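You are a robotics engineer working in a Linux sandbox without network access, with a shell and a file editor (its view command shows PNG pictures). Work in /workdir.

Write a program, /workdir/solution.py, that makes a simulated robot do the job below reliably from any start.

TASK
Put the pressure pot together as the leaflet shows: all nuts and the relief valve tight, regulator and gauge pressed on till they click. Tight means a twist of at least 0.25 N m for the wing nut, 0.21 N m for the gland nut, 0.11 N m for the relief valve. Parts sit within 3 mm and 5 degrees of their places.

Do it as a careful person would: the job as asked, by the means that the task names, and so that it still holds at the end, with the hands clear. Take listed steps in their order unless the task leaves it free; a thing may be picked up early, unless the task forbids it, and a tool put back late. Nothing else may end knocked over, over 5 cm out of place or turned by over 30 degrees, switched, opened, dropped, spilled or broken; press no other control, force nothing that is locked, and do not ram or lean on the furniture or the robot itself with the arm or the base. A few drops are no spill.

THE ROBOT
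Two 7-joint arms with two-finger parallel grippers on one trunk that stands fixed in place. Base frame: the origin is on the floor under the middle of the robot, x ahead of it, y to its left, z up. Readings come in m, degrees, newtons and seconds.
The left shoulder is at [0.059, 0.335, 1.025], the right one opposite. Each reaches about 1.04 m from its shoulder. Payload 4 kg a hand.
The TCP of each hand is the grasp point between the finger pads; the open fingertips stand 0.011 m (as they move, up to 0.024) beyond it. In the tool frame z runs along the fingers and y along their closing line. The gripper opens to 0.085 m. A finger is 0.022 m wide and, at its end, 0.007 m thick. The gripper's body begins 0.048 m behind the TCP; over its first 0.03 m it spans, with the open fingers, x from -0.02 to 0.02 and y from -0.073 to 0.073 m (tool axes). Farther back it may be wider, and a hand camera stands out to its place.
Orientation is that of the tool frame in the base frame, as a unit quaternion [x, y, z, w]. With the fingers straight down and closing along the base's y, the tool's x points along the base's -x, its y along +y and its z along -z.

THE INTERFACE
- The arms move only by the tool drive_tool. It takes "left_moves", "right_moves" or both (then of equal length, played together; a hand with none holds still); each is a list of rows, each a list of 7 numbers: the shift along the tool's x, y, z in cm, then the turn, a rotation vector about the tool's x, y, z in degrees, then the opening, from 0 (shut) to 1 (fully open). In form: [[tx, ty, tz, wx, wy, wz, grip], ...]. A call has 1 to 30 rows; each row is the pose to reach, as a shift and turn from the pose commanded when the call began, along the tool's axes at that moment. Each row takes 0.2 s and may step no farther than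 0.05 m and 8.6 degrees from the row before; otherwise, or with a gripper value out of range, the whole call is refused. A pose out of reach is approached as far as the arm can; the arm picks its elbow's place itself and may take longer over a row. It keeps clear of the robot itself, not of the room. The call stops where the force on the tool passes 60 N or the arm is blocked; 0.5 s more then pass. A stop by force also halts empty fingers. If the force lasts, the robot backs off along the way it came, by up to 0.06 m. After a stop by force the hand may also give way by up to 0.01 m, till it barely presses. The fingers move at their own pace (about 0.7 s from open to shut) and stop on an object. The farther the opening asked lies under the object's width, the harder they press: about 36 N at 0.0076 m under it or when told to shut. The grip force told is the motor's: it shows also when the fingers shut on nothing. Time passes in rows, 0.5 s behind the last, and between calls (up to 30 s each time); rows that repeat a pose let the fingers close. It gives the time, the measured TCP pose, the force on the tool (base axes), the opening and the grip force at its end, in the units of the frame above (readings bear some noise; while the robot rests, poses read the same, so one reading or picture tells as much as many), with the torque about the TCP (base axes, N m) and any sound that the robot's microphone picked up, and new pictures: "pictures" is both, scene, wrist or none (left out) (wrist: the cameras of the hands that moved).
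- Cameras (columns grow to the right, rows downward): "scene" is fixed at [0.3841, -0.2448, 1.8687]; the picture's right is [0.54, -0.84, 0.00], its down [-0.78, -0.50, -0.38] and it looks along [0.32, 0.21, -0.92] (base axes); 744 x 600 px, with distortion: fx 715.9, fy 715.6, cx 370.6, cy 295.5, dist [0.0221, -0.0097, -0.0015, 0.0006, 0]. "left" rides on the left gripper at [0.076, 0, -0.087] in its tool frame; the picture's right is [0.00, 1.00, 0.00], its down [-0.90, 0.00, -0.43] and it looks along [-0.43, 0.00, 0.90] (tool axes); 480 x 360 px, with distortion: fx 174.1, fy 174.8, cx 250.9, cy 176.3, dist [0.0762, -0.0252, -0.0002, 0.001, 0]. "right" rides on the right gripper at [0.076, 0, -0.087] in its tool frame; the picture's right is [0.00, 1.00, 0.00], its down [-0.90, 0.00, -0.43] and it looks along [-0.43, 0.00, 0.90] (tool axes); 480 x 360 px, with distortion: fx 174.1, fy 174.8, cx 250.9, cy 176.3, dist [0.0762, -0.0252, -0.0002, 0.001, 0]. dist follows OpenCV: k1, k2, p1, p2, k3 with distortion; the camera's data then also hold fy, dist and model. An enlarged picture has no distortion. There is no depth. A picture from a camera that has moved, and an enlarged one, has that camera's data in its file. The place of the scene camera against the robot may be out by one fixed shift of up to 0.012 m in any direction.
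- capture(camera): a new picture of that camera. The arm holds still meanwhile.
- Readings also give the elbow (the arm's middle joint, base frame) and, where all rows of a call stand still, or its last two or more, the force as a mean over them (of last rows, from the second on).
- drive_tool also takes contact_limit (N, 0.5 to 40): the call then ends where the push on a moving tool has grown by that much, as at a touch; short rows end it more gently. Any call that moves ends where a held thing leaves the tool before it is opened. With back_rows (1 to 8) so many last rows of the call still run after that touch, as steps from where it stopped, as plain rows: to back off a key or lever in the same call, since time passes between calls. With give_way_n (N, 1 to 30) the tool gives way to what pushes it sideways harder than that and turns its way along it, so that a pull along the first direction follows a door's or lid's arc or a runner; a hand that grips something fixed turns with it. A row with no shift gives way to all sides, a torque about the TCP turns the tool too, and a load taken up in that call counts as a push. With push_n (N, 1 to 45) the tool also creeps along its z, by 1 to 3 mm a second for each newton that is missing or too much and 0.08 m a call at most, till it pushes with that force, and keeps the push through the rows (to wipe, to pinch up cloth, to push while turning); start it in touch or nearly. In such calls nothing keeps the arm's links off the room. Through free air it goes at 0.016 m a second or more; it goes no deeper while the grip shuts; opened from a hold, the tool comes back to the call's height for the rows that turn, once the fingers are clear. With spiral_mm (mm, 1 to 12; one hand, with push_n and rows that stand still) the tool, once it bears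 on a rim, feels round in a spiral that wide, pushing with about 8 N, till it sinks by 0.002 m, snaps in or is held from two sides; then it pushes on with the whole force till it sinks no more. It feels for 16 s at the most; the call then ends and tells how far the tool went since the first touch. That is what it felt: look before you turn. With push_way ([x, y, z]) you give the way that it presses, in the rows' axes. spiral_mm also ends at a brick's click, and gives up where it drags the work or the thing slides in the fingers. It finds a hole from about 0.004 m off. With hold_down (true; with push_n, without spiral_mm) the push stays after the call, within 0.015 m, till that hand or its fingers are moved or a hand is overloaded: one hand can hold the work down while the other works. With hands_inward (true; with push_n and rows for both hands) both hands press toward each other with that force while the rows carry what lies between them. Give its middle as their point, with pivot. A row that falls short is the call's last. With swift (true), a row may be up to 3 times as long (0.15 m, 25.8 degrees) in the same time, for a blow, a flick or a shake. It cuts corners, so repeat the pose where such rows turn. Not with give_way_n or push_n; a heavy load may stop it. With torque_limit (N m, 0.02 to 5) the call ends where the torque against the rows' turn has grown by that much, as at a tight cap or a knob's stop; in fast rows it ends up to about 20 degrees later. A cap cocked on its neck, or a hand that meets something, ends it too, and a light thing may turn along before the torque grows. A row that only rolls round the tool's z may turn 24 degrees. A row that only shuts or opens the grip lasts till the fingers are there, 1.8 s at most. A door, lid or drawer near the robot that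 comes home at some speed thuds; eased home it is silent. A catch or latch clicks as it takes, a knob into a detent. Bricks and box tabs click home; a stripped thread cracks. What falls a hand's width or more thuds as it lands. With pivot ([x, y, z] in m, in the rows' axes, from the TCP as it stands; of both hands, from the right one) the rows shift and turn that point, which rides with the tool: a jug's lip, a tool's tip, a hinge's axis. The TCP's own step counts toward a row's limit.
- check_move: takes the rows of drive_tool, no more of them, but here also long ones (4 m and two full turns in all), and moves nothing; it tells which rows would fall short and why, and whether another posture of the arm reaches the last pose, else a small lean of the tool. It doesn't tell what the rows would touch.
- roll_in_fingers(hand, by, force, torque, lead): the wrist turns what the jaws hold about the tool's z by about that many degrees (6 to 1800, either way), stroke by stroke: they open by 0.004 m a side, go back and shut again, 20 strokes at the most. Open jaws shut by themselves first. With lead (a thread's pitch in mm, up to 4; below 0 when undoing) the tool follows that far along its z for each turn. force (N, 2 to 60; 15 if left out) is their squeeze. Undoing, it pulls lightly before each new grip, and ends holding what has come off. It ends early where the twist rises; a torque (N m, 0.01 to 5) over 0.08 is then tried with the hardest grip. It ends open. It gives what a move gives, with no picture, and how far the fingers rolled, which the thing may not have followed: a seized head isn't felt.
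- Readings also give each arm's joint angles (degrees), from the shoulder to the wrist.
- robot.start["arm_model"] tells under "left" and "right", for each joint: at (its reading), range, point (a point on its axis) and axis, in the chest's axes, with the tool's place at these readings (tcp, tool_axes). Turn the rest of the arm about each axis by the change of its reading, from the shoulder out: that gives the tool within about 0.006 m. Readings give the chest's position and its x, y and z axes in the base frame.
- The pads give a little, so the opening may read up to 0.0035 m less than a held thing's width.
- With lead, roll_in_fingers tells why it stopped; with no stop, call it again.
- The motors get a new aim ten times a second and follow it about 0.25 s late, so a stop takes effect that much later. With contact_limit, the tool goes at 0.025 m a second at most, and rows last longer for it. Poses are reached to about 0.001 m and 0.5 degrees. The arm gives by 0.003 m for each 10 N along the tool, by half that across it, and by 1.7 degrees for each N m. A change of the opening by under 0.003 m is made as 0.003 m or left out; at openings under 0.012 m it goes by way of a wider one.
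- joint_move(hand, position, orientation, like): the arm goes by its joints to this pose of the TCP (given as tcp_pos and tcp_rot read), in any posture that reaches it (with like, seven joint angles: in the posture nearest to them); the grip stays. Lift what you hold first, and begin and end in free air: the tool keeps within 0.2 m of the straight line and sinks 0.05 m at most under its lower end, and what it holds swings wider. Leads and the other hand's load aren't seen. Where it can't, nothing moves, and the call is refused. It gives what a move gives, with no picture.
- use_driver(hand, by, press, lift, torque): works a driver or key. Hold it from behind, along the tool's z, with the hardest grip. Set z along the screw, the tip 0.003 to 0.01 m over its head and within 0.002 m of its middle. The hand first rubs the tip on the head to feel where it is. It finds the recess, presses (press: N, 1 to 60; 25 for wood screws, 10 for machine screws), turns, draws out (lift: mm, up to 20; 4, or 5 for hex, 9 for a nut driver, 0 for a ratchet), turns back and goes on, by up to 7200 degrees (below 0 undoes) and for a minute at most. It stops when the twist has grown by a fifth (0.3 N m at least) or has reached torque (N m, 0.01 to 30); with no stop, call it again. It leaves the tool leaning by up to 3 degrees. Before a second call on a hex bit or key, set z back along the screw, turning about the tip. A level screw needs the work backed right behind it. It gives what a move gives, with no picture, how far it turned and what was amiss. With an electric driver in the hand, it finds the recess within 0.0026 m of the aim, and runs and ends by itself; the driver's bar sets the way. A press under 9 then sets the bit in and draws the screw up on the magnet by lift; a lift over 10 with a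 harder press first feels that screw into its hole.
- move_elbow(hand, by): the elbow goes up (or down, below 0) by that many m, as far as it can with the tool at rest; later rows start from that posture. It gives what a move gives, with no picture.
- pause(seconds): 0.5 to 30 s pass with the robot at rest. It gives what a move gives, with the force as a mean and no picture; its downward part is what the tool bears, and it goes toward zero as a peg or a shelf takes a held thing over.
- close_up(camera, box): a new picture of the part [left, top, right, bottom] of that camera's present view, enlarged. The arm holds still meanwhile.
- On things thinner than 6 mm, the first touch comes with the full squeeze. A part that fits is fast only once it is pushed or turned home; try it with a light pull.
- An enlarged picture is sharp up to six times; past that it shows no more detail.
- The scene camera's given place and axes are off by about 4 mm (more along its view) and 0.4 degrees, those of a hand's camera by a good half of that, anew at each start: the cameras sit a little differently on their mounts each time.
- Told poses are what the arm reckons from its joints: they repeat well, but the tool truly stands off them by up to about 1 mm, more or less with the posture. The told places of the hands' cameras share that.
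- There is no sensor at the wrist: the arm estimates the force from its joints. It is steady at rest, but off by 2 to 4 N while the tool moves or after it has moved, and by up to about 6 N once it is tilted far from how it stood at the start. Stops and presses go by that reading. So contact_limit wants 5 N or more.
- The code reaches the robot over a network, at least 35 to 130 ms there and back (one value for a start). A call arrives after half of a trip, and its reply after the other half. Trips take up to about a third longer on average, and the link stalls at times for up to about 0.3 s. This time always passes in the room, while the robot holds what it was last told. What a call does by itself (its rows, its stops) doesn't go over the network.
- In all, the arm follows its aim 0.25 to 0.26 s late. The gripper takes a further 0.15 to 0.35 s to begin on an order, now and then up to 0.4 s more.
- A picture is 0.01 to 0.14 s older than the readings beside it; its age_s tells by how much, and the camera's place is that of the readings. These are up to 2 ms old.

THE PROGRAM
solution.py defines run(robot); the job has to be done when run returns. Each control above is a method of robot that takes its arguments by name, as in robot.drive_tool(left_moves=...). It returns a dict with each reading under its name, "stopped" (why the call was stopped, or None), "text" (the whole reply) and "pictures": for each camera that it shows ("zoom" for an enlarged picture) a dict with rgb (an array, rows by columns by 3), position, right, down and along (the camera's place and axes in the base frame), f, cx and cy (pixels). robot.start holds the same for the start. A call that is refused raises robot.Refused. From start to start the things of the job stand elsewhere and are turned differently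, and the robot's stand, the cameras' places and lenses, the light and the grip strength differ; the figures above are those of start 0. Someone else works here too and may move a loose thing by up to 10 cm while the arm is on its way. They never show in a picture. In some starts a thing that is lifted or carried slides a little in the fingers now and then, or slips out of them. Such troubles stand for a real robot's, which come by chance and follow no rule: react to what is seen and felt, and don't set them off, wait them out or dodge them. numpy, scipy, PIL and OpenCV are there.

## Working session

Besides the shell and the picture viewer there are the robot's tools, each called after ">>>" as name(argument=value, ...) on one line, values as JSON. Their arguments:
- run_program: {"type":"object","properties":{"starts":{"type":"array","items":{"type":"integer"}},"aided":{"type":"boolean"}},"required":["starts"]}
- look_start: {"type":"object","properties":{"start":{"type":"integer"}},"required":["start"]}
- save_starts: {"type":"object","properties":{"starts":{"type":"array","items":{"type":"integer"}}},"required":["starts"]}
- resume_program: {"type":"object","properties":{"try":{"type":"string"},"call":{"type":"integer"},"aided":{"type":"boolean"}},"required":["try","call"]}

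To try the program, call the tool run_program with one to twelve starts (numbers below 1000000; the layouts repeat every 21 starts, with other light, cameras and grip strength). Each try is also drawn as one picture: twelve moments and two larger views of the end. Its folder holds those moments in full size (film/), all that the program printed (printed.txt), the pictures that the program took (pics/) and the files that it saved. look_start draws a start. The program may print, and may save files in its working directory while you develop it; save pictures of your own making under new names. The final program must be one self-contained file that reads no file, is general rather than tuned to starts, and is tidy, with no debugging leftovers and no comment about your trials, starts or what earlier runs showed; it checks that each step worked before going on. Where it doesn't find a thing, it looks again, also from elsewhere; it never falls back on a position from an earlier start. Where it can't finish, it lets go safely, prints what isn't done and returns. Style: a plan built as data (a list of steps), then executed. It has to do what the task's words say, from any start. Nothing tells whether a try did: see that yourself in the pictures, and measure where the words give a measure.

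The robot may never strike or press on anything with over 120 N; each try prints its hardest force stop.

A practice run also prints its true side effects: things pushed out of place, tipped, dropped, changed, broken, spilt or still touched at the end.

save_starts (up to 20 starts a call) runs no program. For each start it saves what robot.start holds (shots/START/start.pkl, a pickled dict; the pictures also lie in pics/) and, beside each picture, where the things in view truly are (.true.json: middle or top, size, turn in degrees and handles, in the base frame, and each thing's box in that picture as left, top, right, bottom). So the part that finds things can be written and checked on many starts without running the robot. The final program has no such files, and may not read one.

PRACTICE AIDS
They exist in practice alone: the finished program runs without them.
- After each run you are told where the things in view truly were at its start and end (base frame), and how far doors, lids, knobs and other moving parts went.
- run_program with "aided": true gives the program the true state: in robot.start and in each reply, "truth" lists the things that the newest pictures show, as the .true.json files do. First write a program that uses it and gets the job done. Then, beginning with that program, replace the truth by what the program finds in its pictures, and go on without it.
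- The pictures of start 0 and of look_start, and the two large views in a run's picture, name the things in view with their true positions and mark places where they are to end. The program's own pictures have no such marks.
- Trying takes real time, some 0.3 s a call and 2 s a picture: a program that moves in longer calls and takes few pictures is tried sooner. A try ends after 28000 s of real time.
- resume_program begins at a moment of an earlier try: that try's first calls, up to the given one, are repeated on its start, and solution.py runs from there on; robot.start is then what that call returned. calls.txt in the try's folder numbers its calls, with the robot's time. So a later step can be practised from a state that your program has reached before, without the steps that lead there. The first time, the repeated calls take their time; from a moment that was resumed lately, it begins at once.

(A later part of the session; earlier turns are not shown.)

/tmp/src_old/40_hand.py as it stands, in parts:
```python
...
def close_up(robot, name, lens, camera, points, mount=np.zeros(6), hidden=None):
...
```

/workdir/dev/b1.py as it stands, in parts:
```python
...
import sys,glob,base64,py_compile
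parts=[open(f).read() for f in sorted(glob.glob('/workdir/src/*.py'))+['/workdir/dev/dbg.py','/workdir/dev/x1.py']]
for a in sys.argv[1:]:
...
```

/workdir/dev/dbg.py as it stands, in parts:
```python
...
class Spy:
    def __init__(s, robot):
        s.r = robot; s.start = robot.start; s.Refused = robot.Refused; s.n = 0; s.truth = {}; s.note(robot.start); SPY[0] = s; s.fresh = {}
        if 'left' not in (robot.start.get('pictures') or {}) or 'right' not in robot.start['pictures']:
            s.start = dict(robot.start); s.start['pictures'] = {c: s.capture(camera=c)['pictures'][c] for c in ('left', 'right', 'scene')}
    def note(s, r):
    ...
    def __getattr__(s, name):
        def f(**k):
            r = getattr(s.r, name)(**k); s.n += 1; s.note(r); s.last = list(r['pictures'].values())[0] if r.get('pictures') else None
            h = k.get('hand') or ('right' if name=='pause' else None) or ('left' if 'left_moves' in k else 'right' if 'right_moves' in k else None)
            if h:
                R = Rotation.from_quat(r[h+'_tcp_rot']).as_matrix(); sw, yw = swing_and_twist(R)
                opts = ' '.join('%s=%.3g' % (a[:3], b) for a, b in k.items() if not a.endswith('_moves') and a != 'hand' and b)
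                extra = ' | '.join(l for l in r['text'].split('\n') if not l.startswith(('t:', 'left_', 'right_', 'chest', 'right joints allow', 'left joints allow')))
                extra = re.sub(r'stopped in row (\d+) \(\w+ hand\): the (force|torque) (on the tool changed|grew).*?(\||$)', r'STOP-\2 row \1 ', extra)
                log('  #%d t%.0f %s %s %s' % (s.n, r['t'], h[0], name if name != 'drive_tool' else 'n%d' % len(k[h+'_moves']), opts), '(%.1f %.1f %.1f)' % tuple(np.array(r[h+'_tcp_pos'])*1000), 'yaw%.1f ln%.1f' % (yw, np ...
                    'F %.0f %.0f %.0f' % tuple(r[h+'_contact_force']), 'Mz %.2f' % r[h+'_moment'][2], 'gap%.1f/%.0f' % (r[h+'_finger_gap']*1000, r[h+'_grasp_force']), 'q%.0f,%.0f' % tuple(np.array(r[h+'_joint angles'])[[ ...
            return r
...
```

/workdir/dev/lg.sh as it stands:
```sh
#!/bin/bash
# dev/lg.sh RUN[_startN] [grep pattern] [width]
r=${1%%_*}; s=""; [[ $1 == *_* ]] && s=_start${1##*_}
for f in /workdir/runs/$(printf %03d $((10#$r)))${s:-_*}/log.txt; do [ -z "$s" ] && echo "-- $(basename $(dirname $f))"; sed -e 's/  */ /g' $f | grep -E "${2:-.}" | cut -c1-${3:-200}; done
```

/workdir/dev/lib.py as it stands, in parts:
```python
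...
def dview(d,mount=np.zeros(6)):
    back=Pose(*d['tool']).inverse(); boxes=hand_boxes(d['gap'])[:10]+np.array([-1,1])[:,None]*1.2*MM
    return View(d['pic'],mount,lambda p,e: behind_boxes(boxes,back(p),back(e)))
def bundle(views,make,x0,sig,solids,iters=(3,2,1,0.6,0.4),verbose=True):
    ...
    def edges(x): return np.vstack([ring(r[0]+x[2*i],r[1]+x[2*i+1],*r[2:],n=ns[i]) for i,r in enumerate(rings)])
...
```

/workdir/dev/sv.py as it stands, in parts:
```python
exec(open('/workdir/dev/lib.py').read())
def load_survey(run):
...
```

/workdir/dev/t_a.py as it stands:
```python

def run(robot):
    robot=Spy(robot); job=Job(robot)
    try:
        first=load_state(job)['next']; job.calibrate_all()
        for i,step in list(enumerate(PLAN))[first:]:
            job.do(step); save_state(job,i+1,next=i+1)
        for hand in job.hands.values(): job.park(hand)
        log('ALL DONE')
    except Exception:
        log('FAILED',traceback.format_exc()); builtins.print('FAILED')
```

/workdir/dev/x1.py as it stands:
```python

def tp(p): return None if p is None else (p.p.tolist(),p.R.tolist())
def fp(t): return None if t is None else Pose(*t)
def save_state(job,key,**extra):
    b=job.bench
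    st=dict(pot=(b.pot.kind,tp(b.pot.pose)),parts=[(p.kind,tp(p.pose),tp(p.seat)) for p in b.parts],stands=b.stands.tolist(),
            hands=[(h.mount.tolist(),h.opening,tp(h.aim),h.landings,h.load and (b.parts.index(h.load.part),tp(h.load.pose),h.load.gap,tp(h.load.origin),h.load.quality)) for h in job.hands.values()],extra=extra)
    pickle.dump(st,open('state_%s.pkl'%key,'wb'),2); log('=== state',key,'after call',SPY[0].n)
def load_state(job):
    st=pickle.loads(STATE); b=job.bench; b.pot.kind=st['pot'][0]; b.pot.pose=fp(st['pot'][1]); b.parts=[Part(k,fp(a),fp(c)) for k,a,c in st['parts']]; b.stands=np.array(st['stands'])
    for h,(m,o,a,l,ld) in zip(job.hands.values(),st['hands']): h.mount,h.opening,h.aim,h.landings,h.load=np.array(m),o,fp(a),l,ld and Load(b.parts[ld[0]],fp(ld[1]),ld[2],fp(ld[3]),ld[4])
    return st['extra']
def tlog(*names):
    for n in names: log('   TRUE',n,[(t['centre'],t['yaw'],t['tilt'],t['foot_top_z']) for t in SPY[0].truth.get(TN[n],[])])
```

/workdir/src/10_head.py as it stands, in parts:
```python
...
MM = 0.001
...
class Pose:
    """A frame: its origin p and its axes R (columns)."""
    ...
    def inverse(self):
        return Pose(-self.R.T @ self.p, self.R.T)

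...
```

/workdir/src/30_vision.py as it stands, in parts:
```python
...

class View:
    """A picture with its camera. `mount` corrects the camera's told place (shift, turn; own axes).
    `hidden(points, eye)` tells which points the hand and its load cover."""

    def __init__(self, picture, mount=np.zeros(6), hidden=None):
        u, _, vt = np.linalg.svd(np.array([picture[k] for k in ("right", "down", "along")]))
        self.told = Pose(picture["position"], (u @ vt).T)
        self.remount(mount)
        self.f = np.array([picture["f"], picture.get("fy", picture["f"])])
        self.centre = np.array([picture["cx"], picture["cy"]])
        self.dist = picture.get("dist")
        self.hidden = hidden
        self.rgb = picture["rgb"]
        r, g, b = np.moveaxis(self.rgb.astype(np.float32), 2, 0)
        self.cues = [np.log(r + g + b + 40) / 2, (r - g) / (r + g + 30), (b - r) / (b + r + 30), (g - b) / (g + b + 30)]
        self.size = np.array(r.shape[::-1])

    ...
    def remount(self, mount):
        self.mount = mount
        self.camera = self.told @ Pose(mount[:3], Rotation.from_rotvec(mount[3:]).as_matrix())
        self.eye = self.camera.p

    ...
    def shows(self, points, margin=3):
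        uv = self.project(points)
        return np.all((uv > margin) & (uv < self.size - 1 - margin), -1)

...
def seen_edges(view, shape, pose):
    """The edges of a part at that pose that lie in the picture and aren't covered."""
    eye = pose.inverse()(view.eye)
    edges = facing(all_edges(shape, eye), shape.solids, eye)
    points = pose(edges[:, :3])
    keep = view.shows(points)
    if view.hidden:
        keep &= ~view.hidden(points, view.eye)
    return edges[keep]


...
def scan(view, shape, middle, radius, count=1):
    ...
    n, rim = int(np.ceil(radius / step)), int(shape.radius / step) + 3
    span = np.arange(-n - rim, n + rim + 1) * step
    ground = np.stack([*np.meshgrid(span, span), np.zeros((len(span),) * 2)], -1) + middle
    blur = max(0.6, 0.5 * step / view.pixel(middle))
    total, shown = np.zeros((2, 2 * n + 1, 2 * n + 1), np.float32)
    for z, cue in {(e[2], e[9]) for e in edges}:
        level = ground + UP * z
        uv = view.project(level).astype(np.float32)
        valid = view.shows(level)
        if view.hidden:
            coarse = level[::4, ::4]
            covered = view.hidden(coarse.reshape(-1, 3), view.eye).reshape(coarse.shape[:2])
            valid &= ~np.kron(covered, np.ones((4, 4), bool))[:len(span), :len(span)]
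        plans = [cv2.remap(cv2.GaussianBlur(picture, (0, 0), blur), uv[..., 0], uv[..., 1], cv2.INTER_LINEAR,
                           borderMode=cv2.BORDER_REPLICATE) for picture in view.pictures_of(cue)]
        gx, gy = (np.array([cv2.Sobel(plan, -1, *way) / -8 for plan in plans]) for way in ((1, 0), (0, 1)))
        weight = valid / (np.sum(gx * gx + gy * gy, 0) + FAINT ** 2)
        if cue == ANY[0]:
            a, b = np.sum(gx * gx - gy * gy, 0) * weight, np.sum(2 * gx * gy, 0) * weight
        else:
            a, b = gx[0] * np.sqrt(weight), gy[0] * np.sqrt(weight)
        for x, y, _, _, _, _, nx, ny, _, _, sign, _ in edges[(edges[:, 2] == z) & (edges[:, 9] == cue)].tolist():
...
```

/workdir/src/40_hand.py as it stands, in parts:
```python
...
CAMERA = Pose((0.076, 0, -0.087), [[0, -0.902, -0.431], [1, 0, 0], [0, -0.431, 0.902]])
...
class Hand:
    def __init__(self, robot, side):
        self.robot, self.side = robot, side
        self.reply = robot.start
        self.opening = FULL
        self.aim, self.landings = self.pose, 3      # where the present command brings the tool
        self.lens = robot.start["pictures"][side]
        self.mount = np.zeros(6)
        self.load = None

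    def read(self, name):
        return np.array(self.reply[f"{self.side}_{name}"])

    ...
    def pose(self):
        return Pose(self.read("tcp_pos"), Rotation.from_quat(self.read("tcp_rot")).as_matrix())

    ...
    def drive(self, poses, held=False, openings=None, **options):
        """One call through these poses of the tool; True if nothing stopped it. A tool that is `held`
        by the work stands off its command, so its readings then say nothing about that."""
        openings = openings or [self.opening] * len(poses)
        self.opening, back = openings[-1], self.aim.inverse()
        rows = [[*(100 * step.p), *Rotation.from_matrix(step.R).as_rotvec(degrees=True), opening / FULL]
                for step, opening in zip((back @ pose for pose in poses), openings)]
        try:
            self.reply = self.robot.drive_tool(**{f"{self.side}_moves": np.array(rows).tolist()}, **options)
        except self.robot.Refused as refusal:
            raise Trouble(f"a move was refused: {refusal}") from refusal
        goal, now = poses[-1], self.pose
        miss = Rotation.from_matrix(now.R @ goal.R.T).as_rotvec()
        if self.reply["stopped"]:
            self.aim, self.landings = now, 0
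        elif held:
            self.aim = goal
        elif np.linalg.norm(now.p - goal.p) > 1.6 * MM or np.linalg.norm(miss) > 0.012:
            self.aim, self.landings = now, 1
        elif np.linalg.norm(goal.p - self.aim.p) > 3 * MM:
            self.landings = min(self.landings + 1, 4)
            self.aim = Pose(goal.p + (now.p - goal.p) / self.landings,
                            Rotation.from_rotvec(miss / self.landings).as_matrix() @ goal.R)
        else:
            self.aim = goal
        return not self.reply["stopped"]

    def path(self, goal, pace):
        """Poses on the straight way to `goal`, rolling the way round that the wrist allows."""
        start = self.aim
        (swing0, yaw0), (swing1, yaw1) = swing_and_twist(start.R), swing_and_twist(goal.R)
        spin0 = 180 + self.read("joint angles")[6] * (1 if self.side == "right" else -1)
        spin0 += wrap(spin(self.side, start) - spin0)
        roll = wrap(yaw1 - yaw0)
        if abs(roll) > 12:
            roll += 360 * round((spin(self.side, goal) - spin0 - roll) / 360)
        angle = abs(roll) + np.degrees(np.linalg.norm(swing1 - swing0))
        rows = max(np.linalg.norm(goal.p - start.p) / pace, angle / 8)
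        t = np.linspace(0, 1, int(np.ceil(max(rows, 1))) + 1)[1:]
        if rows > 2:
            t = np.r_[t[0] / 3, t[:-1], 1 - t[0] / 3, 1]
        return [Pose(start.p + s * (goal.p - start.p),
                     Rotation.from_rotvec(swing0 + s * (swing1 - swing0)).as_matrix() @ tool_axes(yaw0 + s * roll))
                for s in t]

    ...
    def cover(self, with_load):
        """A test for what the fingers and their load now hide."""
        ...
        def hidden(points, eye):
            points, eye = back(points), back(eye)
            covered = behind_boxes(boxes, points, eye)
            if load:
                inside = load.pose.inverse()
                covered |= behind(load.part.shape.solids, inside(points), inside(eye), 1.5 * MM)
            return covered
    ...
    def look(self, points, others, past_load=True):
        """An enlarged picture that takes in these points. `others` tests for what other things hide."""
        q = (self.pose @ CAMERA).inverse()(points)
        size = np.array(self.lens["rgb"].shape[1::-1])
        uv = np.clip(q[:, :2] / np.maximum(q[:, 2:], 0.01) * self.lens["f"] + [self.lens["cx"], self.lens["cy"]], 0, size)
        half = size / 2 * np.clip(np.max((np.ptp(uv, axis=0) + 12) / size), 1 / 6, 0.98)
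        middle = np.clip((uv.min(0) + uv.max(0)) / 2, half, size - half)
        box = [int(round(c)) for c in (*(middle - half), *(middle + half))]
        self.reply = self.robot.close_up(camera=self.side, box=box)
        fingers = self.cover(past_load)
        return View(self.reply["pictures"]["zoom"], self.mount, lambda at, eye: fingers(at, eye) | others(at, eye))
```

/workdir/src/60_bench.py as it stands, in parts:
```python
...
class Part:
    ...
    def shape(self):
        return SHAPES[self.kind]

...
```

```bash
cd /workdir; cat > dev/ed.py <<'EOF'
def sub(path, old, new, count=1):
    s=open(path).read()
    assert s.count(old)>=1, (path, old[:60])
    open(path,'w').write(s.replace(old,new,count))
def span(path, first, after, new):
    s=open(path).read(); a=s.index(first); b=s.index(after,a) if after else len(s)
    open(path,'w').write(s[:a]+new+s[b:])
S='src/20_shapes.py'; V='src/30_vision.py'; H='src/40_hand.py'; P='src/50_plan.py'; B='src/60_bench.py'; J='src/70_job.py'
EOF
python3 - <<'EOF'
exec(open('dev/ed.py').read())
span(V,'class View:','        self.f = np','''def place_of_camera(picture):
    u, _, vt = np.linalg.svd(np.array([picture[k] for k in ("right", "down", "along")]))
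    return Pose(picture["position"], (u @ vt).T)


class View:
    """A picture from a camera at the place `told`, which `mount` corrects (shift, turn; own axes).
    `hidden(points, eye)` tells which points something covers."""

    def __init__(self, picture, told, mount, hidden):
        self.told = told
        self.remount(mount)
''')
span(H,'        self.aim, self.landings = self.pose, 3','        self.mount =','''        self.aim, self.landings = self.pose, 3      # where the present command brings the tool
        self.at_rest, self.landed = True, False
        self.lens = robot.start["pictures"][side]
        self.camera = self.pose.inverse() @ place_of_camera(self.lens)
''')
span(H,'        goal, now = poses[-1], self.pose','    def path(','''        going = not self.reply["stopped"]
        self.at_rest, self.landed = False, going and not held
        self.aim, self.landings = (poses[-1], self.landings) if going else (self.pose, 0)
        if self.landed and self.astray:
            self.rest()
        return going

    @property
    def astray(self):
        off = self.aim.inverse() @ self.pose
        return np.linalg.norm(off.p) > 1.6 * MM or Rotation.from_matrix(off.R).magnitude() > 0.012

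    def rest(self):
        """Lets the arm come to rest, and learns from where it lands what its command amounts to."""
        if not self.at_rest:
            self.reply, self.at_rest = self.robot.pause(seconds=0.5), True
            if self.landed:
                self.landings = 1 if self.astray else min(self.landings + 1, 4)
                off = self.aim.inverse() @ self.pose
                self.aim @= Pose(off.p / self.landings,
                                 Rotation.from_rotvec(Rotation.from_matrix(off.R).as_rotvec() / self.landings).as_matrix())

''')
sub(H,'''        q = (self.pose @ CAMERA).inverse()(points)
''','''        self.rest()
        camera, fingers = self.pose @ self.camera, self.cover(past_load)
        q = camera.inverse()(points)
''')
span(H,'        self.reply = self.robot.close_up',None,'''        picture = self.robot.close_up(camera=self.side, box=box)["pictures"]["zoom"]
        return View(picture, camera, self.mount, lambda at, eye: fingers(at, eye) | others(at, eye))
''')
sub(V,'''    if view.hidden:
        keep &= ~view.hidden(points, view.eye)
    return edges[keep]''','''    return edges[keep & ~view.hidden(points, view.eye)]''')
sub(V,'''    keep = view.shows(points)
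    return edges[keep & ''','''    return edges[view.shows(points) & ''')
span(V,'        valid = view.shows(level)','        plans =','''        coarse = level[::4, ::4]
        covered = view.hidden(coarse.reshape(-1, 3), view.eye).reshape(coarse.shape[:2])
        valid = view.shows(level) & ~np.kron(covered, np.ones((4, 4), bool))[:len(span), :len(span)]
''')
sub('dev/dbg.py',"h = k.get('hand') or ('right' if name=='pause' else None) or","h = k.get('hand') or")
sub('dev/x1.py',"h.mount.tolist(),h.opening","(h.mount.tolist(),tp(h.camera)),h.opening")
sub('dev/x1.py',"h.mount,h.opening,h.aim,h.landings,h.load=np.array(m),o","h.mount,h.camera,h.opening,h.aim,h.landings,h.load=*((np.array(m[0]),fp(m[1])) if len(m)==2 else (np.array(m),CAMERA)),o")
sub('dev/dbg.py',"s.start = dict(robot.start); s.start['pictures']","s.start = dict(s.pause(seconds=0.5)); s.start['pictures']")
sub('dev/lib.py',"    return View(d['pic'],mount,lambda","    return View(d['pic'],Pose(*d['tool'])@CAMERA,mount,lambda")
EOF
grep -n "dist" src/30_vision.py; python3 dev/b1.py 21:6 dev/t_a.py
```

```text
18:        self.dist = picture.get("dist")
36:        if self.dist is not None:
37:            k1, k2, p1, p2, _ = self.dist
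```

>>> resume_program(try="021_start8", call=175, aided=true)

```text
start 8: the program ran to its end; ended at 572 s after 138 calls; force stops 0; side effects: none; picture: runs/025_start8/film.png
truly, at the start (base frame, m): pressure pot middle [0.743, -0.023, 0.803], turned -87.0 degrees; pot liner middle [0.768, -0.204, 0.787], turned -87.0 degrees; lid gasket middle [0.787, -0.411, 0.754], turned -67.0 degrees; pot lid middle [0.747, 0.299, 0.757], turned -93.0 degrees; pick-up tube middle [0.579, 0.296, 0.824], turned -92.0 degrees; clamp washer middle [0.527, -0.168, 0.758], turned -88.0 degrees; clamp washer middle [0.529, -0.233, 0.758], turned -88.0 degrees; clamp washer middle [0.531, -0.298, 0.758], turned -88.0 degrees; wing nut middle [0.582, -0.166, 0.758], turned -88.0 degrees; wing nut middle [0.584, -0.231, 0.758], turned -88.0 degrees; wing nut middle [0.586, -0.296, 0.758], turned -88.0 degrees; gland nut middle [0.576, 0.233, 0.756], turned -92.0 degrees; relief valve middle [0.574, 0.181, 0.766], turned -92.0 degrees; air regulator middle [0.572, 0.132, 0.777], turned -92.0 degrees; air gauge middle [0.569, 0.066, 0.766], turned -92.0 degrees; fittings block middle [0.574, 0.176, 0.762], turned -92.0 degrees
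truly, at the end (base frame, m): pressure pot middle [0.598, -0.02, 0.803], turned -115.0 degrees; pot lid middle [0.599, -0.022, 0.864], turned -115.0 degrees; pick-up tube middle [0.577, 0.314, 0.824], turned -89.0 degrees; clamp washer middle [0.673, -0.056, 0.851], turned -113.0 degrees; clamp washer middle [0.59, 0.062, 0.857], turned -97.0 degrees; clamp washer middle [0.531, -0.068, 0.856], turned -84.0 degrees; wing nut middle [0.673, -0.055, 0.863], turned -39.0 degrees; wing nut middle [0.584, -0.231, 0.758], turned -88.0 degrees; wing nut middle [0.586, -0.296, 0.758], turned -88.0 degrees; gland nut middle [0.578, 0.251, 0.756], turned -89.0 degrees; relief valve middle [0.579, 0.199, 0.766], turned -89.0 degrees; air regulator middle [0.579, 0.151, 0.777], turned -89.0 degrees; air gauge middle [0.58, 0.084, 0.766], turned -90.0 degrees; fittings block middle [0.579, 0.194, 0.762], turned -89.0 degrees; nut board middle [0.557, -0.232, 0.748], turned -88.0 degrees; gasket rest middle [0.786, -0.412, 0.746], turned -68.0 degrees
trouble: it doesn't sit right
trouble: the hand was stopped on its way
trouble: the hand was stopped on its way
trouble: the hand was stopped on its way
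trouble: no hand can take the wing nut where it is
trouble: no hand can take the wing nut where it is
FAILED
```

```bash
cd /workdir; dev/lg.sh 25_8 . 190 | grep -v "try q" | sed -n '/> pick/,$p' | sed -e 's/ ln[0-9.]*//' | head -120
```

```text
> pick wing nut wing nut 
 #32 t328 l n1 (596.0 -42.7 925.6) yaw49.9 F -0 -1 -1 Mz -0.10 gap85.1/0 q42,88 
 #33 t333 l n19 (360.1 430.5 1029.7) yaw-179.8 F 0 0 -3 Mz -0.01 gap85.1/0 q107,19 
 #34 t336 r n14 (586.4 -167.3 918.4) yaw89.8 F -1 -1 -2 Mz -0.19 gap26.8/0 q75,-109 
 scan 0.95
 fit5 sight wing nut (582.2 -166.2 749.4) yaw 1.8 tilt 0.0 q0.79 d+0.2-0.5+1.7 TRUE-0.2+0.2-1.4 y+0 t0
 #37 t340 r n6 (581.8 -165.8 800.9) yaw91.8 F 0 -0 1 Mz 0.03 gap26.8/0 q83,-108 
 scan 0.89
 fit6 sight wing nut (581.9 -165.9 748.2) yaw 2.2 tilt 0.0 q0.81 d+0.0+0.9-1.2 TRUE+0.1-0.1-0.2 y-0 t0
 fit7 settle wing nut (582.0 -165.7 747.8) yaw 1.7 tilt 0.0 q0.79 d+0.1+0.2-0.4 TRUE-0.0-0.3+0.2 y+0 t0
 fit8 settle wing nut (581.9 -165.8 748.0) yaw 1.6 tilt 0.0 q0.81 d-0.1-0.1-0.0 TRUE+0.1-0.2+0.0 y+0 t0
 #40 t343 r n1 con=8 (581.8 -165.9 775.0) yaw91.8 F -1 0 1 Mz 0.20 gap26.8/0 q84,-108 
 #41 t345 r n1 (581.7 -166.0 774.7) yaw91.3 F 0 1 1 Mz 0.19 gap16.7/35 q84,-108 
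 #44 t347 r n2 (582.0 -165.8 790.5) yaw91.3 F -0 -0 -2 Mz -0.02 gap16.7/34 q84,-108 
> screw_on right wing nut
> line_up right wing nut
 #45 t350 r n7 (581.7 -166.2 924.8) yaw91.8 F -1 -1 -3 Mz 0.05 gap16.7/35 q75,-107 
 #46 t354 r n21 (662.9 -90.1 925.1) yaw-114.2 F -1 -0 -1 Mz -0.11 gap16.7/34 q43,32 
 #47 t357 r n8 (690.9 -64.5 924.9) yaw-60.1 F 1 -1 2 Mz -0.02 gap16.7/34 q26,88 
 #48 t358 r n1 (691.1 -64.1 917.6) yaw-60.1 F -1 -1 0 Mz 0.05 gap16.7/35 q27,87 
 fit13 sight_seat closed pot (596.2 -41.7 740.0) yaw -0.1 tilt 0.0 q0.63 d+0.4+0.7-0.0 TRUE-1.2-1.3-0.0 y+0 t0
 fit14 sight_seat ? (595.7 -41.7 740.0) yaw -0.1 tilt 0.0 q0.36 d-0.5-0.0-0.0 
 #52 t360 r n2 (678.7 -41.5 903.9) yaw-60.6 F -0 -1 -1 Mz 0.05 gap16.7/35 q30,84 
 #53 t361 r n1 (679.2 -42.1 894.1) yaw-60.6 F 0 0 0 Mz -0.09 gap16.7/35 q32,83 
 #54 t362 r n1 con=7 (678.1 -42.0 888.0) yaw-60.6 F -3 0 2 Mz -0.09 gap16.7/34 q33,83 
 #56 t367 r n8 swi=1 tor=0.375 (678.1 -42.2 886.9) yaw119.6 F -3 -2 4 Mz 0.11 gap16.7/35 q35,-72 
 #57 t372 r n10 swi=1 (679.4 -41.7 884.7) yaw-60.4 F 0 -0 -2 Mz -0.05 gap46.1/0 q33,83 
 #58 t374 r n1 (678.3 -41.9 884.8) yaw-60.7 F -2 -1 -0 Mz -0.05 gap16.7/35 q33,83 
 #59 t378 r n8 swi=1 tor=0.375 (678.8 -41.9 884.0) yaw119.3 F -8 -4 0 Mz 0.03 gap16.7/35 q35,-73 
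 #60 t383 r n10 swi=1 (679.3 -41.5 884.2) yaw-60.3 F 2 0 -1 Mz -0.11 gap46.1/0 q33,82 
 #61 t384 r n1 (679.1 -41.9 883.9) yaw-60.4 F 1 -2 -1 Mz -0.21 gap16.7/35 q33,82 
 #62 t390 r n8 swi=1 tor=0.375 (678.4 -41.7 883.3) yaw119.4 F -2 -1 -1 Mz 0.04 gap16.7/36 q35,-73 
 #63 t395 r n10 swi=1 (678.9 -41.7 884.1) yaw-60.7 F -1 0 -2 Mz -0.22 gap45.5/0 q33,82 
 #64 t396 r n1 (678.7 -42.3 883.3) yaw-60.4 F -2 -1 0 Mz -0.11 gap16.7/34 q33,83 
 #65 t400 r n8 swi=1 tor=0.375 (678.2 -41.4 882.5) yaw119.5 F -4 -1 -0 Mz 0.11 gap16.7/35 q36,-72 
 #66 t405 r n10 swi=1 (678.9 -42.0 883.1) yaw-60.4 F -0 -1 -1 Mz 0.07 gap45.5/0 q34,83 
 #67 t407 r n1 (678.5 -41.5 883.4) yaw-60.4 F -1 -1 -1 Mz 0.06 gap16.7/34 q34,83 
 #68 t410 r n8 swi=1 tor=0.375 (678.6 -41.8 882.6) yaw119.3 F -4 -3 -2 Mz -0.23 gap16.7/35 q36,-72 
 #69 t415 r n10 swi=1 (678.7 -41.8 881.8) yaw-60.3 F -0 0 -1 Mz -0.08 gap45.5/0 q34,82 
 #70 t417 r n1 (678.8 -41.9 882.0) yaw-60.4 F 0 0 -0 Mz -0.08 gap16.7/34 q34,82 
 #71 t420 r n8 swi=1 tor=0.375 (678.6 -41.5 881.6) yaw119.0 F -3 -3 -1 Mz -0.05 gap16.7/35 q36,-73 
 #72 t425 r n10 swi=1 (679.0 -41.7 881.9) yaw-60.5 F 2 -0 -1 Mz -0.13 gap45.5/0 q34,83 
 #73 t427 r n1 (679.0 -42.0 882.1) yaw-60.4 F 0 -0 0 Mz -0.17 gap16.7/35 q34,83 
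 #74 t431 r n8 swi=1 tor=0.375 (678.4 -41.2 881.4) yaw119.2 F -3 -2 0 Mz -0.11 gap16.4/35 q36,-72 
 #75 t436 r n10 swi=1 (678.5 -42.3 881.8) yaw-60.4 F -0 0 -0 Mz -0.27 gap46.8/0 q33,82 
 #76 t437 r n1 (679.1 -42.3 881.4) yaw-60.5 F 1 -1 -1 Mz -0.04 gap16.4/34 q33,82 
 #77 t441 r n8 swi=1 tor=0.375 (678.3 -40.9 880.5) yaw119.5 F -4 -4 1 Mz -0.07 gap16.4/35 q36,-72 
 #78 t445 r n10 swi=1 (678.8 -41.9 880.7) yaw-60.4 F 1 -0 1 Mz -0.07 gap46.4/0 q34,83 
 #79 t447 r n1 (678.9 -42.0 880.9) yaw-60.4 F 1 0 2 Mz -0.02 gap16.4/34 q34,83 
 #80 t451 r n8 swi=1 tor=0.375 (678.2 -40.9 880.0) yaw119.1 F -3 -2 1 Mz 0.01 gap16.4/35 q36,-73 
 #81 t456 r n10 swi=1 (679.3 -42.0 880.0) yaw-60.4 F -1 1 -1 Mz 0.08 gap46.4/0 q34,82 
 #82 t458 r n1 (679.1 -41.8 880.0) yaw-60.5 F -1 1 -0 Mz 0.04 gap16.4/34 q34,82 
 #83 t462 r n8 swi=1 tor=0.375 (678.6 -41.1 879.0) yaw119.4 F -5 -1 1 Mz -0.09 gap16.4/35 q36,-73 
 #84 t466 r n10 swi=1 (678.9 -42.1 879.1) yaw-60.6 F 0 0 -2 Mz -0.06 gap46.4/0 q34,82 
 #85 t468 r n1 (679.3 -42.2 880.0) yaw-60.5 F 2 1 -2 Mz 0.07 gap16.4/35 q34,83 
 #86 t472 r n8 swi=1 tor=0.375 (678.3 -40.8 879.1) yaw119.2 F -5 -4 -1 Mz 0.10 gap16.4/35 q36,-72 
 #87 t476 r n10 swi=1 (679.0 -42.0 879.1) yaw-60.4 F 0 0 -1 Mz 0.15 gap46.4/0 q34,83 
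 #88 t478 r n1 (679.0 -42.0 879.2) yaw-60.5 F 1 0 -0 Mz 0.16 gap16.4/35 q34,83 
 #89 t482 r n8 swi=1 tor=0.375 (678.7 -41.4 878.3) yaw119.3 F -4 -2 -1 Mz -0.05 gap16.4/35 q36,-72 
 #90 t487 r n10 swi=1 (678.8 -42.1 878.7) yaw-60.3 F 0 -1 0 Mz -0.19 gap46.4/0 q34,82 
 #91 t489 r n1 (678.8 -41.8 878.2) yaw-60.4 F 2 -0 0 Mz -0.08 gap16.4/35 q34,82 
 #92 t491 r n23 tor=0.375 (678.8 -41.6 878.0) yaw-105.3 F 1 -1 1 Mz -0.08 gap16.4/35 q34,40 STOP-torque row 7 
 #93 t502 r n30 tor=0.375 (679.0 -41.7 877.7) yaw-164.5 F 1 -2 -1 Mz 0.04 gap16.7/35 q34,-17 
 #94 t503 r n30 tor=0.375 (678.9 -41.7 877.7) yaw-168.4 F -0 0 0 Mz 0.02 gap16.7/35 q34,-21 STOP-torque row 4 
 #95 t510 r n30 tor=0.375 (679.0 -42.1 877.6) yaw151.4 F 1 0 -0 Mz 0.22 gap16.7/35 q35,-59 STOP-torque row 23 
 #96 t515 r n16 tor=0.375 (678.9 -44.2 877.9) yaw119.7 F -1 -5 5 Mz 0.68 gap17.6/35 q35,-88 
 #97 t520 r n10 swi=1 (678.5 -40.9 877.1) yaw-60.8 F -1 0 1 Mz 0.07 gap46.4/0 q34,81 
 #98 t522 r n1 (677.7 -41.8 877.3) yaw-60.0 F -4 -4 1 Mz 0.51 gap18.0/36 q34,81 
 #99 t524 r n23 tor=0.375 (677.4 -45.2 877.6) yaw-81.5 F 2 -1 -0 Mz 0.00 gap17.3/35 q35,61 STOP-torque row 4 
 #100 t525 r n30 tor=0.375 (677.4 -45.4 877.6) yaw-81.7 F 1 -1 -1 Mz 0.09 gap17.3/35 q35,60 STOP-torque row 2 
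 #101 t526 r n1 (677.4 -45.4 877.6) yaw-81.7 F 2 0 -1 Mz -0.04 gap46.1/0 q35,60 
> inspect right wing nut wing nut
 #102 t528 r n2 (677.6 -44.9 917.7) yaw-81.7 F 0 -1 -1 Mz -0.04 gap46.1/0 q29,63 
 scan 0.52
 fit15 inspect wing nut (677.2 -45.4 854.3) yaw 45.1 tilt 0.1 q0.76 d-0.2+0.9+0.6 TRUE-0.2-0.6-1.3 y-0 t0
!! trouble: it doesn't sit right
> recover 
> pick wing nut wing nut 
 #105 t531 r n1 (677.2 -45.1 925.9) yaw-81.7 F -0 -0 0 Mz 0.02 gap27.2/0 q28,63 
 #106 t535 r n20 (677.7 -45.2 925.9) yaw135.1 F 0 1 -0 Mz 0.11 gap27.2/0 q28,-76 
 scan 0.48
 fit16 sight wing nut (679.1 -47.4 858.4) yaw 50.6 tilt 0.0 q0.85 d+1.5-1.4+4.2 TRUE-2.1+1.4-5.4 y+0 t0
 #109 t538 r n1 (678.8 -47.3 910.8) yaw140.4 F 2 -1 -0 Mz 0.13 gap27.2/0 q31,-71 
 scan 0.71
 fit17 sight wing nut (679.7 -47.5 858.7) yaw 51.4 tilt 0.0 q0.89 d+0.3-0.0+0.2 TRUE-2.7+1.5-5.7 y-0 t0
 fit18 settle wing nut (678.4 -46.6 856.2) yaw 51.2 tilt 0.0 q0.84 d-1.2+0.9-2.5 TRUE-1.4+0.6-3.2 y-0 t0
 fit19 settle wing nut (678.5 -46.6 856.2) yaw 51.4 tilt 0.0 q0.87 d+0.1+0.0-0.0 TRUE-1.5+0.6-3.2 y-0 t0
 #112 t541 r n1 con=8 (678.6 -46.9 882.9) yaw141.5 F 3 -1 0 Mz 0.15 gap27.2/0 q35,-72 
 #113 t543 r n1 (678.6 -46.8 883.3) yaw141.4 F 2 -0 -0 Mz 0.14 gap16.7/35 q35,-72 
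 #116 t545 r n2 (676.7 -47.1 885.9) yaw141.3 F 1 -1 -14 Mz -0.06 gap16.7/35 q34,-72 
> screw_on right wing nut
> line_up right wing nut
 #118 t548 r n2 (672.1 -48.7 891.9) yaw141.2 F 1 -1 -10 Mz -0.10 gap17.3/35 q27,-70 stops so far: 1 | stopped in row 2 (right hand): the arm was blocked; the commanded pose is now the 
!! trouble: the hand was stopped on its way
> recover 
> screw_on right wing nut
> line_up right wing nut
 #119 t550 r n2 (668.2 -51.5 895.7) yaw141.0 F 1 1 -11 Mz -0.03 gap17.3/34 q20,-68 stops so far: 2 | stopped in row 2 (right hand): the arm was blocked; the commanded pose is now the m
!! trouble: the hand was stopped on its way
> recover 
> screw_on right wing nut
> line_up right wing nut
 #120 t551 r n1 (666.1 -51.1 903.9) yaw140.9 F 1 2 -12 Mz -0.36 gap4.9/32 q11,-66 stops so far: 2
 #122 t554 r n21 (674.3 -53.8 933.3) yaw-179.0 F 1 1 0 Mz 0.10 gap0.0/28 q16,-27 stops so far: 2 | stopped in row 7 (right hand): the held thing left the tool; the commanded pose is no
!! trouble: the hand was stopped on its way
> recover 
> search 
 #123 t556 r n6 (540.8 -55.0 1008.0) yaw180.0 F 1 -0 1 Mz -0.09 gap85.1/0 q92,-60 stops so far: 2
 assign wing nut | next []
 #126 t562 r n13 (360.2 -430.4 1031.5) yaw-180.0 F -0 -0 0 Mz -0.06 gap85.1/0 q106,18 stops so far: 2
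 #127 t564 l n8 (519.5 239.6 1057.5) yaw179.9 F 1 1 -0 Mz -0.07 gap85.1/0 q104,-21 stops so far: 2
 #133 t570 r n8 (519.5 -239.1 1059.5) yaw-179.8 F 1 -0 -1 Mz -0.19 gap85.1/0 q103,-25 stops so far: 2
 assign wing nut 0.79 TRUE+82.5-410.0+107.1 y+51 t0 | next ['0.96 (584 -231)']
> pick wing nut wing nut 
!! trouble: no hand can take the wing nut where it is
> recover 
> pick wing nut wing nut 
!! trouble: no hand can take the wing nut where it is
FAILED Traceback (most recent call last):
 File "solution.py", line 1506, in run
```

```bash
cd /workdir; for r in runs/01[2-9]_*; do echo $r $(grep -c "tor" $r/log.txt) $(grep -ci "wing" $r/log.txt); done; grep -h "stopped in row" runs/01[2-9]_*/log.txt | head -3 | cut -c1-400
```

```text
runs/012_start5 0 0
runs/013_start5 0 0
runs/014_start5 0 9
runs/015_start5 18 21
runs/016_start5 6 0
runs/017_start5 23 0
runs/018_start5 36 0
runs/019_start5 72 0
  #21 t276 r n1{'contact_limit': 7} [551.5  55.8 888.9] yaw-59.1 ln0.2 F [-0.4 -0.2 -0.2] M [ 0.12 -0.03  0.17] gap16.7/34 q3,4,7 [-2. 57. 82.] stopped in row 1 (right hand): the force on the tool changed by as much as was asked; the commanded pose now lies on the row's line, as far along as the tool got
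  #35 t302 r n1{'contact_limit': 5} [553.   53.7 881.3] yaw120.8 ln0.5 F [ 1.6 -2.  -0.3] M [0.   0.19 0.08] gap16.7/34 q3,4,7 [ 31.  58. -83.] stopped in row 1 (right hand): the force on the tool changed by as much as was asked; the commanded pose now lies on the row's line, as far along as the tool got
  #21 t276 r n1{'contact_limit': 7} [552.2  55.5 888.4] yaw-59.1 ln0.2 F [ 1.  -0.3  0.6] M [0.23 0.04 0.09] gap16.7/34 q3,4,7 [-1. 57. 83.] stopped in row 1 (right hand): the force on the tool changed by as much as was asked; the commanded pose now lies on the row's line, as far along as the tool got
```

```bash
cd /workdir; for r in 015 016 017; do echo "-- $r"; grep -E "^ +#" runs/${r}_start5/log.txt | sed -e 's/  */ /g' -e 's/q3,4,7.*\] *stopped in/STOP/' -e 's/q3,4,7.*//' -e 's/ (right hand).*//' -e 's/ ln[0-9.]*//' -e "s/'torque_limit': /tq/" | tail -32 | cut -c1-140; done
```

```text
-- 015
 #60 t398 r n23 [553.1 55.5 878.8] yaw-58.9 F [ 0.2 -0.6 0.1] M [0.15 0.01 0.21] gap46.1/0 
 #61 t400 r n1 [553. 55.6 878.9] yaw-58.9 F [ 0.1 -0.5 0.3] M [0.14 0. 0.2 ] gap16.7/34 
 #62 t405 r n23{tq0.35} [552.4 55.8 878.6] yaw121.0 F [ 0.3 -0.6 0. ] M [ 0.03 -0.02 0.11] gap16.7/34 
 #63 t406 r n1 [552.3 55.8 878.5] yaw121.0 F [ 0.8 -0.1 -0.4] M [0.02 0. 0.09] gap45.5/0 
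 #64 t412 r n23 [553. 55.3 878.6] yaw-58.9 F [ 2.4 -0.7 2.1] M [0.16 0.29 0.02] gap46.1/0 
 #66 t414 r n1 [552.9 55.3 878.5] yaw-59.1 F [ 2. -0.8 2. ] M [0.12 0.29 0.02] gap16.7/34 
 #67 t420 r n23{tq0.35} [552.4 55.9 878.2] yaw121.2 F [ 1.3 -0.4 2.3] M [0.08 0.2 0.1 ] gap16.7/34 
 #68 t421 r n1 [552.5 55.9 877. ] yaw121.2 F [0.9 0.6 0.8] M [-0.01 0.1 0.07] gap45.5/0 
 #69 t426 r n23 [552.9 55.6 877.1] yaw-58.7 F [0.7 0.5 0.2] M [ 0.04 -0.01 0.06] gap45.5/0 
 #70 t428 r n1 [553. 55.8 878.6] yaw-58.8 F [0.1 1.2 2.5] M [-0.04 0.03 0.09] gap16.7/34 
 #71 t433 r n23{tq0.35} [552.8 55.9 878.4] yaw120.8 F [ 1.1 -0.8 4.5] M [0.07 0.15 0.13] gap16.4/34 
 #72 t434 r n1 [552.6 56. 876. ] yaw120.9 F [-0.1 0.5 -1.3] M [-0.08 -0.12 0.04] gap46.4/0 
 #73 t440 r n23 [552.8 55.8 876.4] yaw-59.0 F [ 2.4 1.1 -1.4] M [-0.05 0.26 0.1 ] gap46.8/0 
 #75 t441 r n1 [552.9 55.9 878. ] yaw-59.0 F [2. 0. 2.8] M [0.07 0.31 0.05] gap16.4/34 
 #76 t447 r n23{tq0.35} [553.3 56. 878. ] yaw172.4 F [ 2. 0.1 -1.1] M [0.02 0.17 0.09] gap17.3/34 STOP row 17
 #77 t448 r pause{'seconds': 0.5} [553.3 56. 878. ] yaw172.4 F [ 1.5 -0.1 -1.5] M [0.02 0.23 0.07] gap16.7/34 
 #78 t449 r n15{tq0.35} [553.1 56.1 878. ] yaw171.7 F [ 0.9 -0.5 -0.6] M [0.15 0.08 0.08] gap16.7/34 STOP row 2
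 #80 t450 r n1 [553.1 56. 878. ] yaw171.9 F [ 1.3 -1. -0.5] M [0.22 0.04 0.12] gap30.1/0 
 #81 t452 r n1 [553.2 56.1 878.1] yaw172.0 F [ 1.1 -0.8 -0.6] M [0.15 0.08 0.16] gap16.7/33 
 #82 t454 r n15{tq0.5} [553.3 56.3 878.1] yaw164.4 F [1.2 1.3 0.2] M [-0.21 0.32 0.1 ] gap16.7/34 STOP row 6
 #84 t456 r n1 [553.2 56.2 878.1] yaw163.9 F [1.2 1.2 0.1] M [-0.15 0.14 0. ] gap30.1/0 
 #85 t457 r n1 [553.2 56.3 878.3] yaw164.6 F [ 1.2 0. -0.3] M [ 0.11 -0.1 0.41] gap17.3/33 
 #86 t463 r n15{tq0.7} [556.4 55.2 878.3] yaw135.5 F [ 8.2 1.4 -1.7] M [ 0.02 -0.09 0.78] gap17.6/34 
 #88 t465 r n1 [556.4 55.2 878.3] yaw135.5 F [ 2.4 -0.5 -1.5] M [ 0.14 0.3 -0.01] gap30.4/0 
 #89 t466 r n1 [556.4 55.3 878.2] yaw136.1 F [ 2.4 -0.7 -1.3] M [0.14 0.24 0.35] gap17.3/34 
 #90 t471 r n15{tq1.0} [557.2 53.4 878.3] yaw105.7 F [ 7.4 1.1 -0.8] M [-0.11 -0.06 0.74] gap17.6/34 
 #92 t473 r n1 [557.3 53.3 878.4] yaw105.7 F [ 0.4 0.8 -0.3] M [-0.15 -0.02 0.04] gap30.4/0 
 #93 t474 r n1 [557.2 53.4 878.3] yaw106.4 F [ 0.2 1. -0.4] M [-0.12 0.01 0.4 ] gap17.3/34 
 #94 t478 r n15{tq1.5} [555.8 50.4 878.1] yaw75.0 F [ 6.9 -5.4 -0.4] M [0.45 0.29 0.7 ] gap17.6/33 
 #96 t480 r n1 [555.8 50.3 878.1] yaw75.0 F [ 1.1 -0.2 -0.9] M [0.02 0.19 0.06] gap30.4/0 
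 #97 t481 r n1 [556. 50.2 878. ] yaw75.8 F [ 1.7 -1.4 -0.9] M [ 0.04 -0.11 0.48] gap17.3/34 
 #98 t483 r n1 [555.6 50.6 877.8] yaw74.8 F [ 0.9 -0.1 -0.9] M [0.12 0.09 0.01] gap46.1/0 
-- 016
 #29 t290 l n1 [594.1 -16.4 956.1] yaw166.3 F [-0.9 -0.8 -0.5] M [ 0.06 0.05 -0.13] gap40.9/0 
 #30 t293 l n12 [629.7 372.9 957.2] yaw179.7 F [-1.7 -0.7 -0.2] M [ 0.08 -0.26 -0.09] gap40.9/0 
 #31 t295 l n5 [627.3 373. 854.3] yaw-179.8 F [-1.4 -1.3 0.1] M [ 0.23 -0.04 0.09] gap40.9/0 
 #33 t296 l n2 [628.7 372.5 796.7] yaw-179.8 F [ 0. -1. -0.1] M [ 0.14 0.16 -0.1 ] gap40.9/0 
 #35 t298 l n1{'contact_limit': 8} [627.8 373. 775.7] yaw-179.9 F [-0.8 0.4 1.4] M [0. 0. 0.08] gap40.9/0 
 #36 t299 l n1 [627.9 373. 776.1] yaw-179.9 F [-0.9 0.9 1.3] M [-0.05 -0.03 0.04] gap30.4/34 
 #38 t300 l n2 [627.3 373.1 791. ] yaw-179.9 F [-0.6 0.1 -2.4] M [-0.09 0.1 -0.15] gap30.4/34 
 #39 t303 l n8 [627.6 373.5 956.1] yaw-179.8 F [-0.5 -0.3 -1. ] M [ 0. -0.03 -0.22] gap30.4/34 
 #40 t306 l n16 [593. -40.8 959.6] yaw-89.0 F [ 0.1 0.8 -0.5] M [-0.08 0.16 0.05] gap30.4/34 
 #43 t308 l n2 [594.4 -15.8 948. ] yaw-89.0 F [ 0. -0.9 -0.5] M [ 0.07 -0.04 -0.04] gap30.4/34 
 #44 t309 l n1 [594.4 -15.6 936.9] yaw-88.5 F [-0.6 -1.3 -0.2] M [ 0.16 0.09 -0.09] gap30.4/34 
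 #46 t311 l n2{'contact_limit': 7} [594. -15.8 903.4] yaw-88.5 F [-0.7 -0.8 -0.4] M [0.08 0.03 0.07] gap30.4/34 STOP row 2 (left hand): the 
 #48 t318 l n30{tq0.32} [594.4 -15.9 902.1] yaw31.2 F [-0.4 -1. -0.2] M [-0.02 0.15 0.01] gap30.4/34 
 #50 t319 l n1 [594.4 -15.9 902.1] yaw31.2 F [ 0.4 -0.4 0.2] M [0. 0.19 0.01] gap36.7/0 
 #51 t326 l n30 [594.4 -15.8 901.7] yaw-88.8 F [-0.5 -1.1 0.2] M [ 0.14 0.05 -0.03] gap36.7/0 
 #52 t327 l n1 [594.3 -15.4 901.7] yaw-88.9 F [-1.8 -0.4 0.6] M [ 0.06 -0.02 0. ] gap30.4/34 
 #53 t334 l n30{tq0.32} [594.1 -15.9 900.8] yaw31.0 F [-1.6 -0.5 0.9] M [ 0.06 0.03 -0.11] gap30.4/34 
 #55 t335 l n1 [594.2 -15.9 900.8] yaw31.0 F [-0.8 0.1 1. ] M [ 0.01 0.04 -0.11] gap36.7/0 
 #56 t342 l n30 [594.5 -15.4 901.2] yaw-88.9 F [-1.5 0.3 -0.1] M [ 0.06 -0.11 -0.08] gap36.7/0 
 #57 t344 l n1 [594.3 -15.4 900.8] yaw-88.9 F [-0.8 0.5 0.6] M [ 0.04 -0.05 -0.07] gap30.4/34 
 #58 t351 l n30{tq0.32} [594.3 -15.9 899.7] yaw31.1 F [-0.8 -0.7 -0.1] M [ 0.18 0.01 -0.02] gap30.1/34 
 #60 t353 l n1 [594.3 -15.8 899.9] yaw31.1 F [-1. -0.7 0. ] M [ 0.21 -0.12 -0.07] gap37.6/0 
 #61 t360 l n30 [594.5 -15.1 900.3] yaw-88.8 F [ 0.1 -1. 0.7] M [ 0.22 0.2 -0.13] gap37.6/0 
 #62 t361 l n1 [594.7 -14.9 900.2] yaw-88.9 F [ 0.5 -1.5 0.7] M [ 0.25 0.16 -0.11] gap30.1/34 
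 #63 t368 l n30{tq0.32} [594.2 -16. 899.3] yaw31.1 F [-1.5 -0.9 0.4] M [ 0. -0.01 -0.07] gap30.1/34 
 #65 t369 l n1 [594.2 -15.9 899.4] yaw31.1 F [-0.4 -0.3 0.4] M [ 0.01 0. -0.07] gap37.3/0 
 #66 t376 l n30 [594.4 -15.1 899.7] yaw-88.9 F [-0.6 0.1 0.3] M [-0.02 0.05 -0.08] gap37.6/0 
 #67 t377 l n1 [594.6 -15.2 899.5] yaw-89.0 F [ 0.6 -0.4 0.4] M [ 0.01 0.07 -0.06] gap30.1/34 
 #68 t381 l n30{tq0.32} [595. -15.5 899.2] yaw138.9 F [-1.4 -1.8 -1.1] M [ 0.14 0.12 -0.29] gap30.1/34 STOP row 17 (left hand): the torque g
 #70 t382 l n10{tq0.32} [595. -15.5 899.2] yaw137.8 F [-1.5 0. 0.4] M [-0.12 -0.05 -0.26] gap30.1/34 STOP row 3 (left hand): the torque grew
 #72 t384 l n1 [595. -15.5 899.2] yaw138.1 F [-1.5 0.5 0.4] M [-0.17 -0.09 -0.13] gap38.3/0 
 #73 t385 l n2 [595.2 -15.5 939.4] yaw138.1 F [-0.9 -0.6 -0.9] M [ 0.1 -0.01 -0.31] gap38.3/0 
-- 017
 #77 t510 l n1 [604. 207.9 793.2] yaw82.1 F [-1.2 -0.8 1.4] M [ 0.14 -0.07 -0.19] gap40.9/34 
 #79 t511 l n2 [604. 207.8 808.1] yaw82.3 F [-2.2 -0.9 -1.6] M [ 0.18 -0.24 -0.28] gap40.9/33 
 #80 t513 l n8 [603.8 207.5 971.5] yaw82.3 F [-0.8 0.1 -0.9] M [ 0.07 -0.1 -0.23] gap40.9/34 
 #81 t516 l n10 [618.3 -28.9 970.1] yaw91.1 F [-0.7 0.6 0. ] M [-0.02 0.08 -0.1 ] gap40.9/34 
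 #82 t517 l n1 [618.8 -29. 940.7] yaw91.1 F [-0.3 -0.7 -0.6] M [ 0.07 0.06 -0.07] gap40.9/34 
 #85 t518 l n2 [619.6 -54. 928.1] yaw91.1 F [-0.5 -0.5 0.8] M [ 0.08 0.27 -0.11] gap40.9/34 
 #86 t519 l n1 [619.7 -53.8 918.3] yaw91.1 F [-1.2 -0.6 0.2] M [ 0.12 -0.02 -0.02] gap40.9/34 
 #88 t521 l n1{'contact_limit': 7} [619.8 -53.4 904.6] yaw91.1 F [-0.7 -0.3 1.3] M [0.14 0.1 0.09] gap40.9/33 STOP row 1 (left hand): the fo
 #90 t522 l n1{'contact_limit': 15} [619.9 -53.4 904.4] yaw91.1 F [-3.6 1.8 12.2] M [0.22 0.24 0.08] gap40.9/34 
 #92 t523 l n1{'contact_limit': 25} [619.7 -53.4 904.2] yaw91.1 F [-4.8 2.7 23. ] M [0.34 0.28 0.07] gap40.9/34 
 #94 t524 l n1{'contact_limit': 35} [619.8 -53.4 902.6] yaw91.1 F [-7.8 6. 30.8] M [0.24 0.16 0.08] gap40.9/34 
 #96 t526 l n1 [619.7 -53.4 902.5] yaw91.1 F [-0.7 -0.6 0.8] M [ 0.15 -0.04 0.09] gap47.5/0 
 #97 t527 l n2 [619.4 -53.6 917. ] yaw91.2 F [-0.5 -1.4 0. ] M [ 0.22 -0.05 -0.08] gap47.5/0 
 #99 t529 l n1 [619.6 -54.3 956.8] yaw91.1 F [-0.9 -0.3 0.4] M [ 0.1 -0.05 -0.17] gap39.6/0 
 #100 t534 l n21 [614.9 237.6 956.7] yaw-113.4 F [-0.7 -0.4 0.8] M [ 0.11 -0.14 -0.17] gap39.6/0 
 #101 t535 l n3 [614. 267.1 955.9] yaw-98.1 F [-0.8 -0.8 0.3] M [ 0.19 -0.09 -0.24] gap39.6/0 
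 #102 t536 l n5 [613.7 267. 853.8] yaw-98.2 F [-1.1 -1.4 -0.7] M [ 0.2 -0.06 0.14] gap39.6/0 
 #104 t538 l n1 [614. 267.6 838.7] yaw-98.2 F [-0.8 -0.3 1.1] M [ 0.08 -0.06 0.07] gap39.6/0 
 #106 t540 l n2{'contact_limit': 8} [613.7 267.1 794.6] yaw-98.8 F [-0.5 -0.1 -1.5] M [0.12 0.07 0. ] gap39.6/0 
 #107 t542 l n1 [613.8 267.1 795. ] yaw-98.8 F [-0.4 -0.2 -0.6] M [ 0.13 0.09 -0.04] gap30.1/34 
 #109 t543 l n2 [614.1 267.7 809.5] yaw-98.8 F [-1. -0.4 -1.3] M [ 0.12 -0.07 -0.25] gap30.1/34 
 #110 t545 l n8 [614. 267.9 972.4] yaw-98.8 F [-0.7 -0.1 -0.9] M [ 0.07 -0.02 -0.27] gap30.1/34 
 #111 t548 l n12 [617.2 -2.6 972.5] yaw-89.6 F [-0.4 1.1 -1. ] M [-0.16 0.05 -0.06] gap30.1/34 
 #112 t549 l n2 [617.8 -2.6 942.3] yaw-89.6 F [-0.1 -1. -0.4] M [0.23 0.19 0.01] gap30.1/34 
 #115 t550 l n2 [618.1 21.5 929. ] yaw-89.6 F [-1. -0.5 -1.4] M [ 0.13 -0.24 -0.13] gap30.1/34 
 #116 t551 l n1 [618.4 21.4 919.1] yaw-89.7 F [-1.5 -1.2 -0.1] M [ 0.3 -0.07 0.04] gap30.1/34 
 #118 t553 l n1{'contact_limit': 7} [618.4 22. 906.3] yaw-89.5 F [-1.3 1.4 2.2] M [-0.01 -0.06 -0.07] gap30.1/34 STOP row 1 (left hand): the
 #120 t554 l n1{'contact_limit': 15} [618.3 21.7 906. ] yaw-89.5 F [-6.3 3.7 14.9] M [ 0.17 0.12 -0.1 ] gap30.1/34 
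 #122 t555 l n1{'contact_limit': 25} [618.3 21.9 903. ] yaw-89.5 F [-8.6 5.3 24.8] M [ 0.26 0.24 -0.09] gap30.1/34 
 #124 t556 l n1{'contact_limit': 35} [618.8 20.3 897. ] yaw-89.0 F [-10.1 5.4 24.3] M [0.16 0.32 0.01] gap30.1/34 
 #126 t559 l n1 [618.7 20.2 896.9] yaw-89.0 F [-1.6 -0.3 0. ] M [ 0.05 -0.12 -0.03] gap36.7/0 
 #127 t560 l n2 [619.2 19.1 918.5] yaw-89.0 F [-0.1 -0.7 -0.3] M [ 0.22 0.05 -0.28] gap36.4/0 
```

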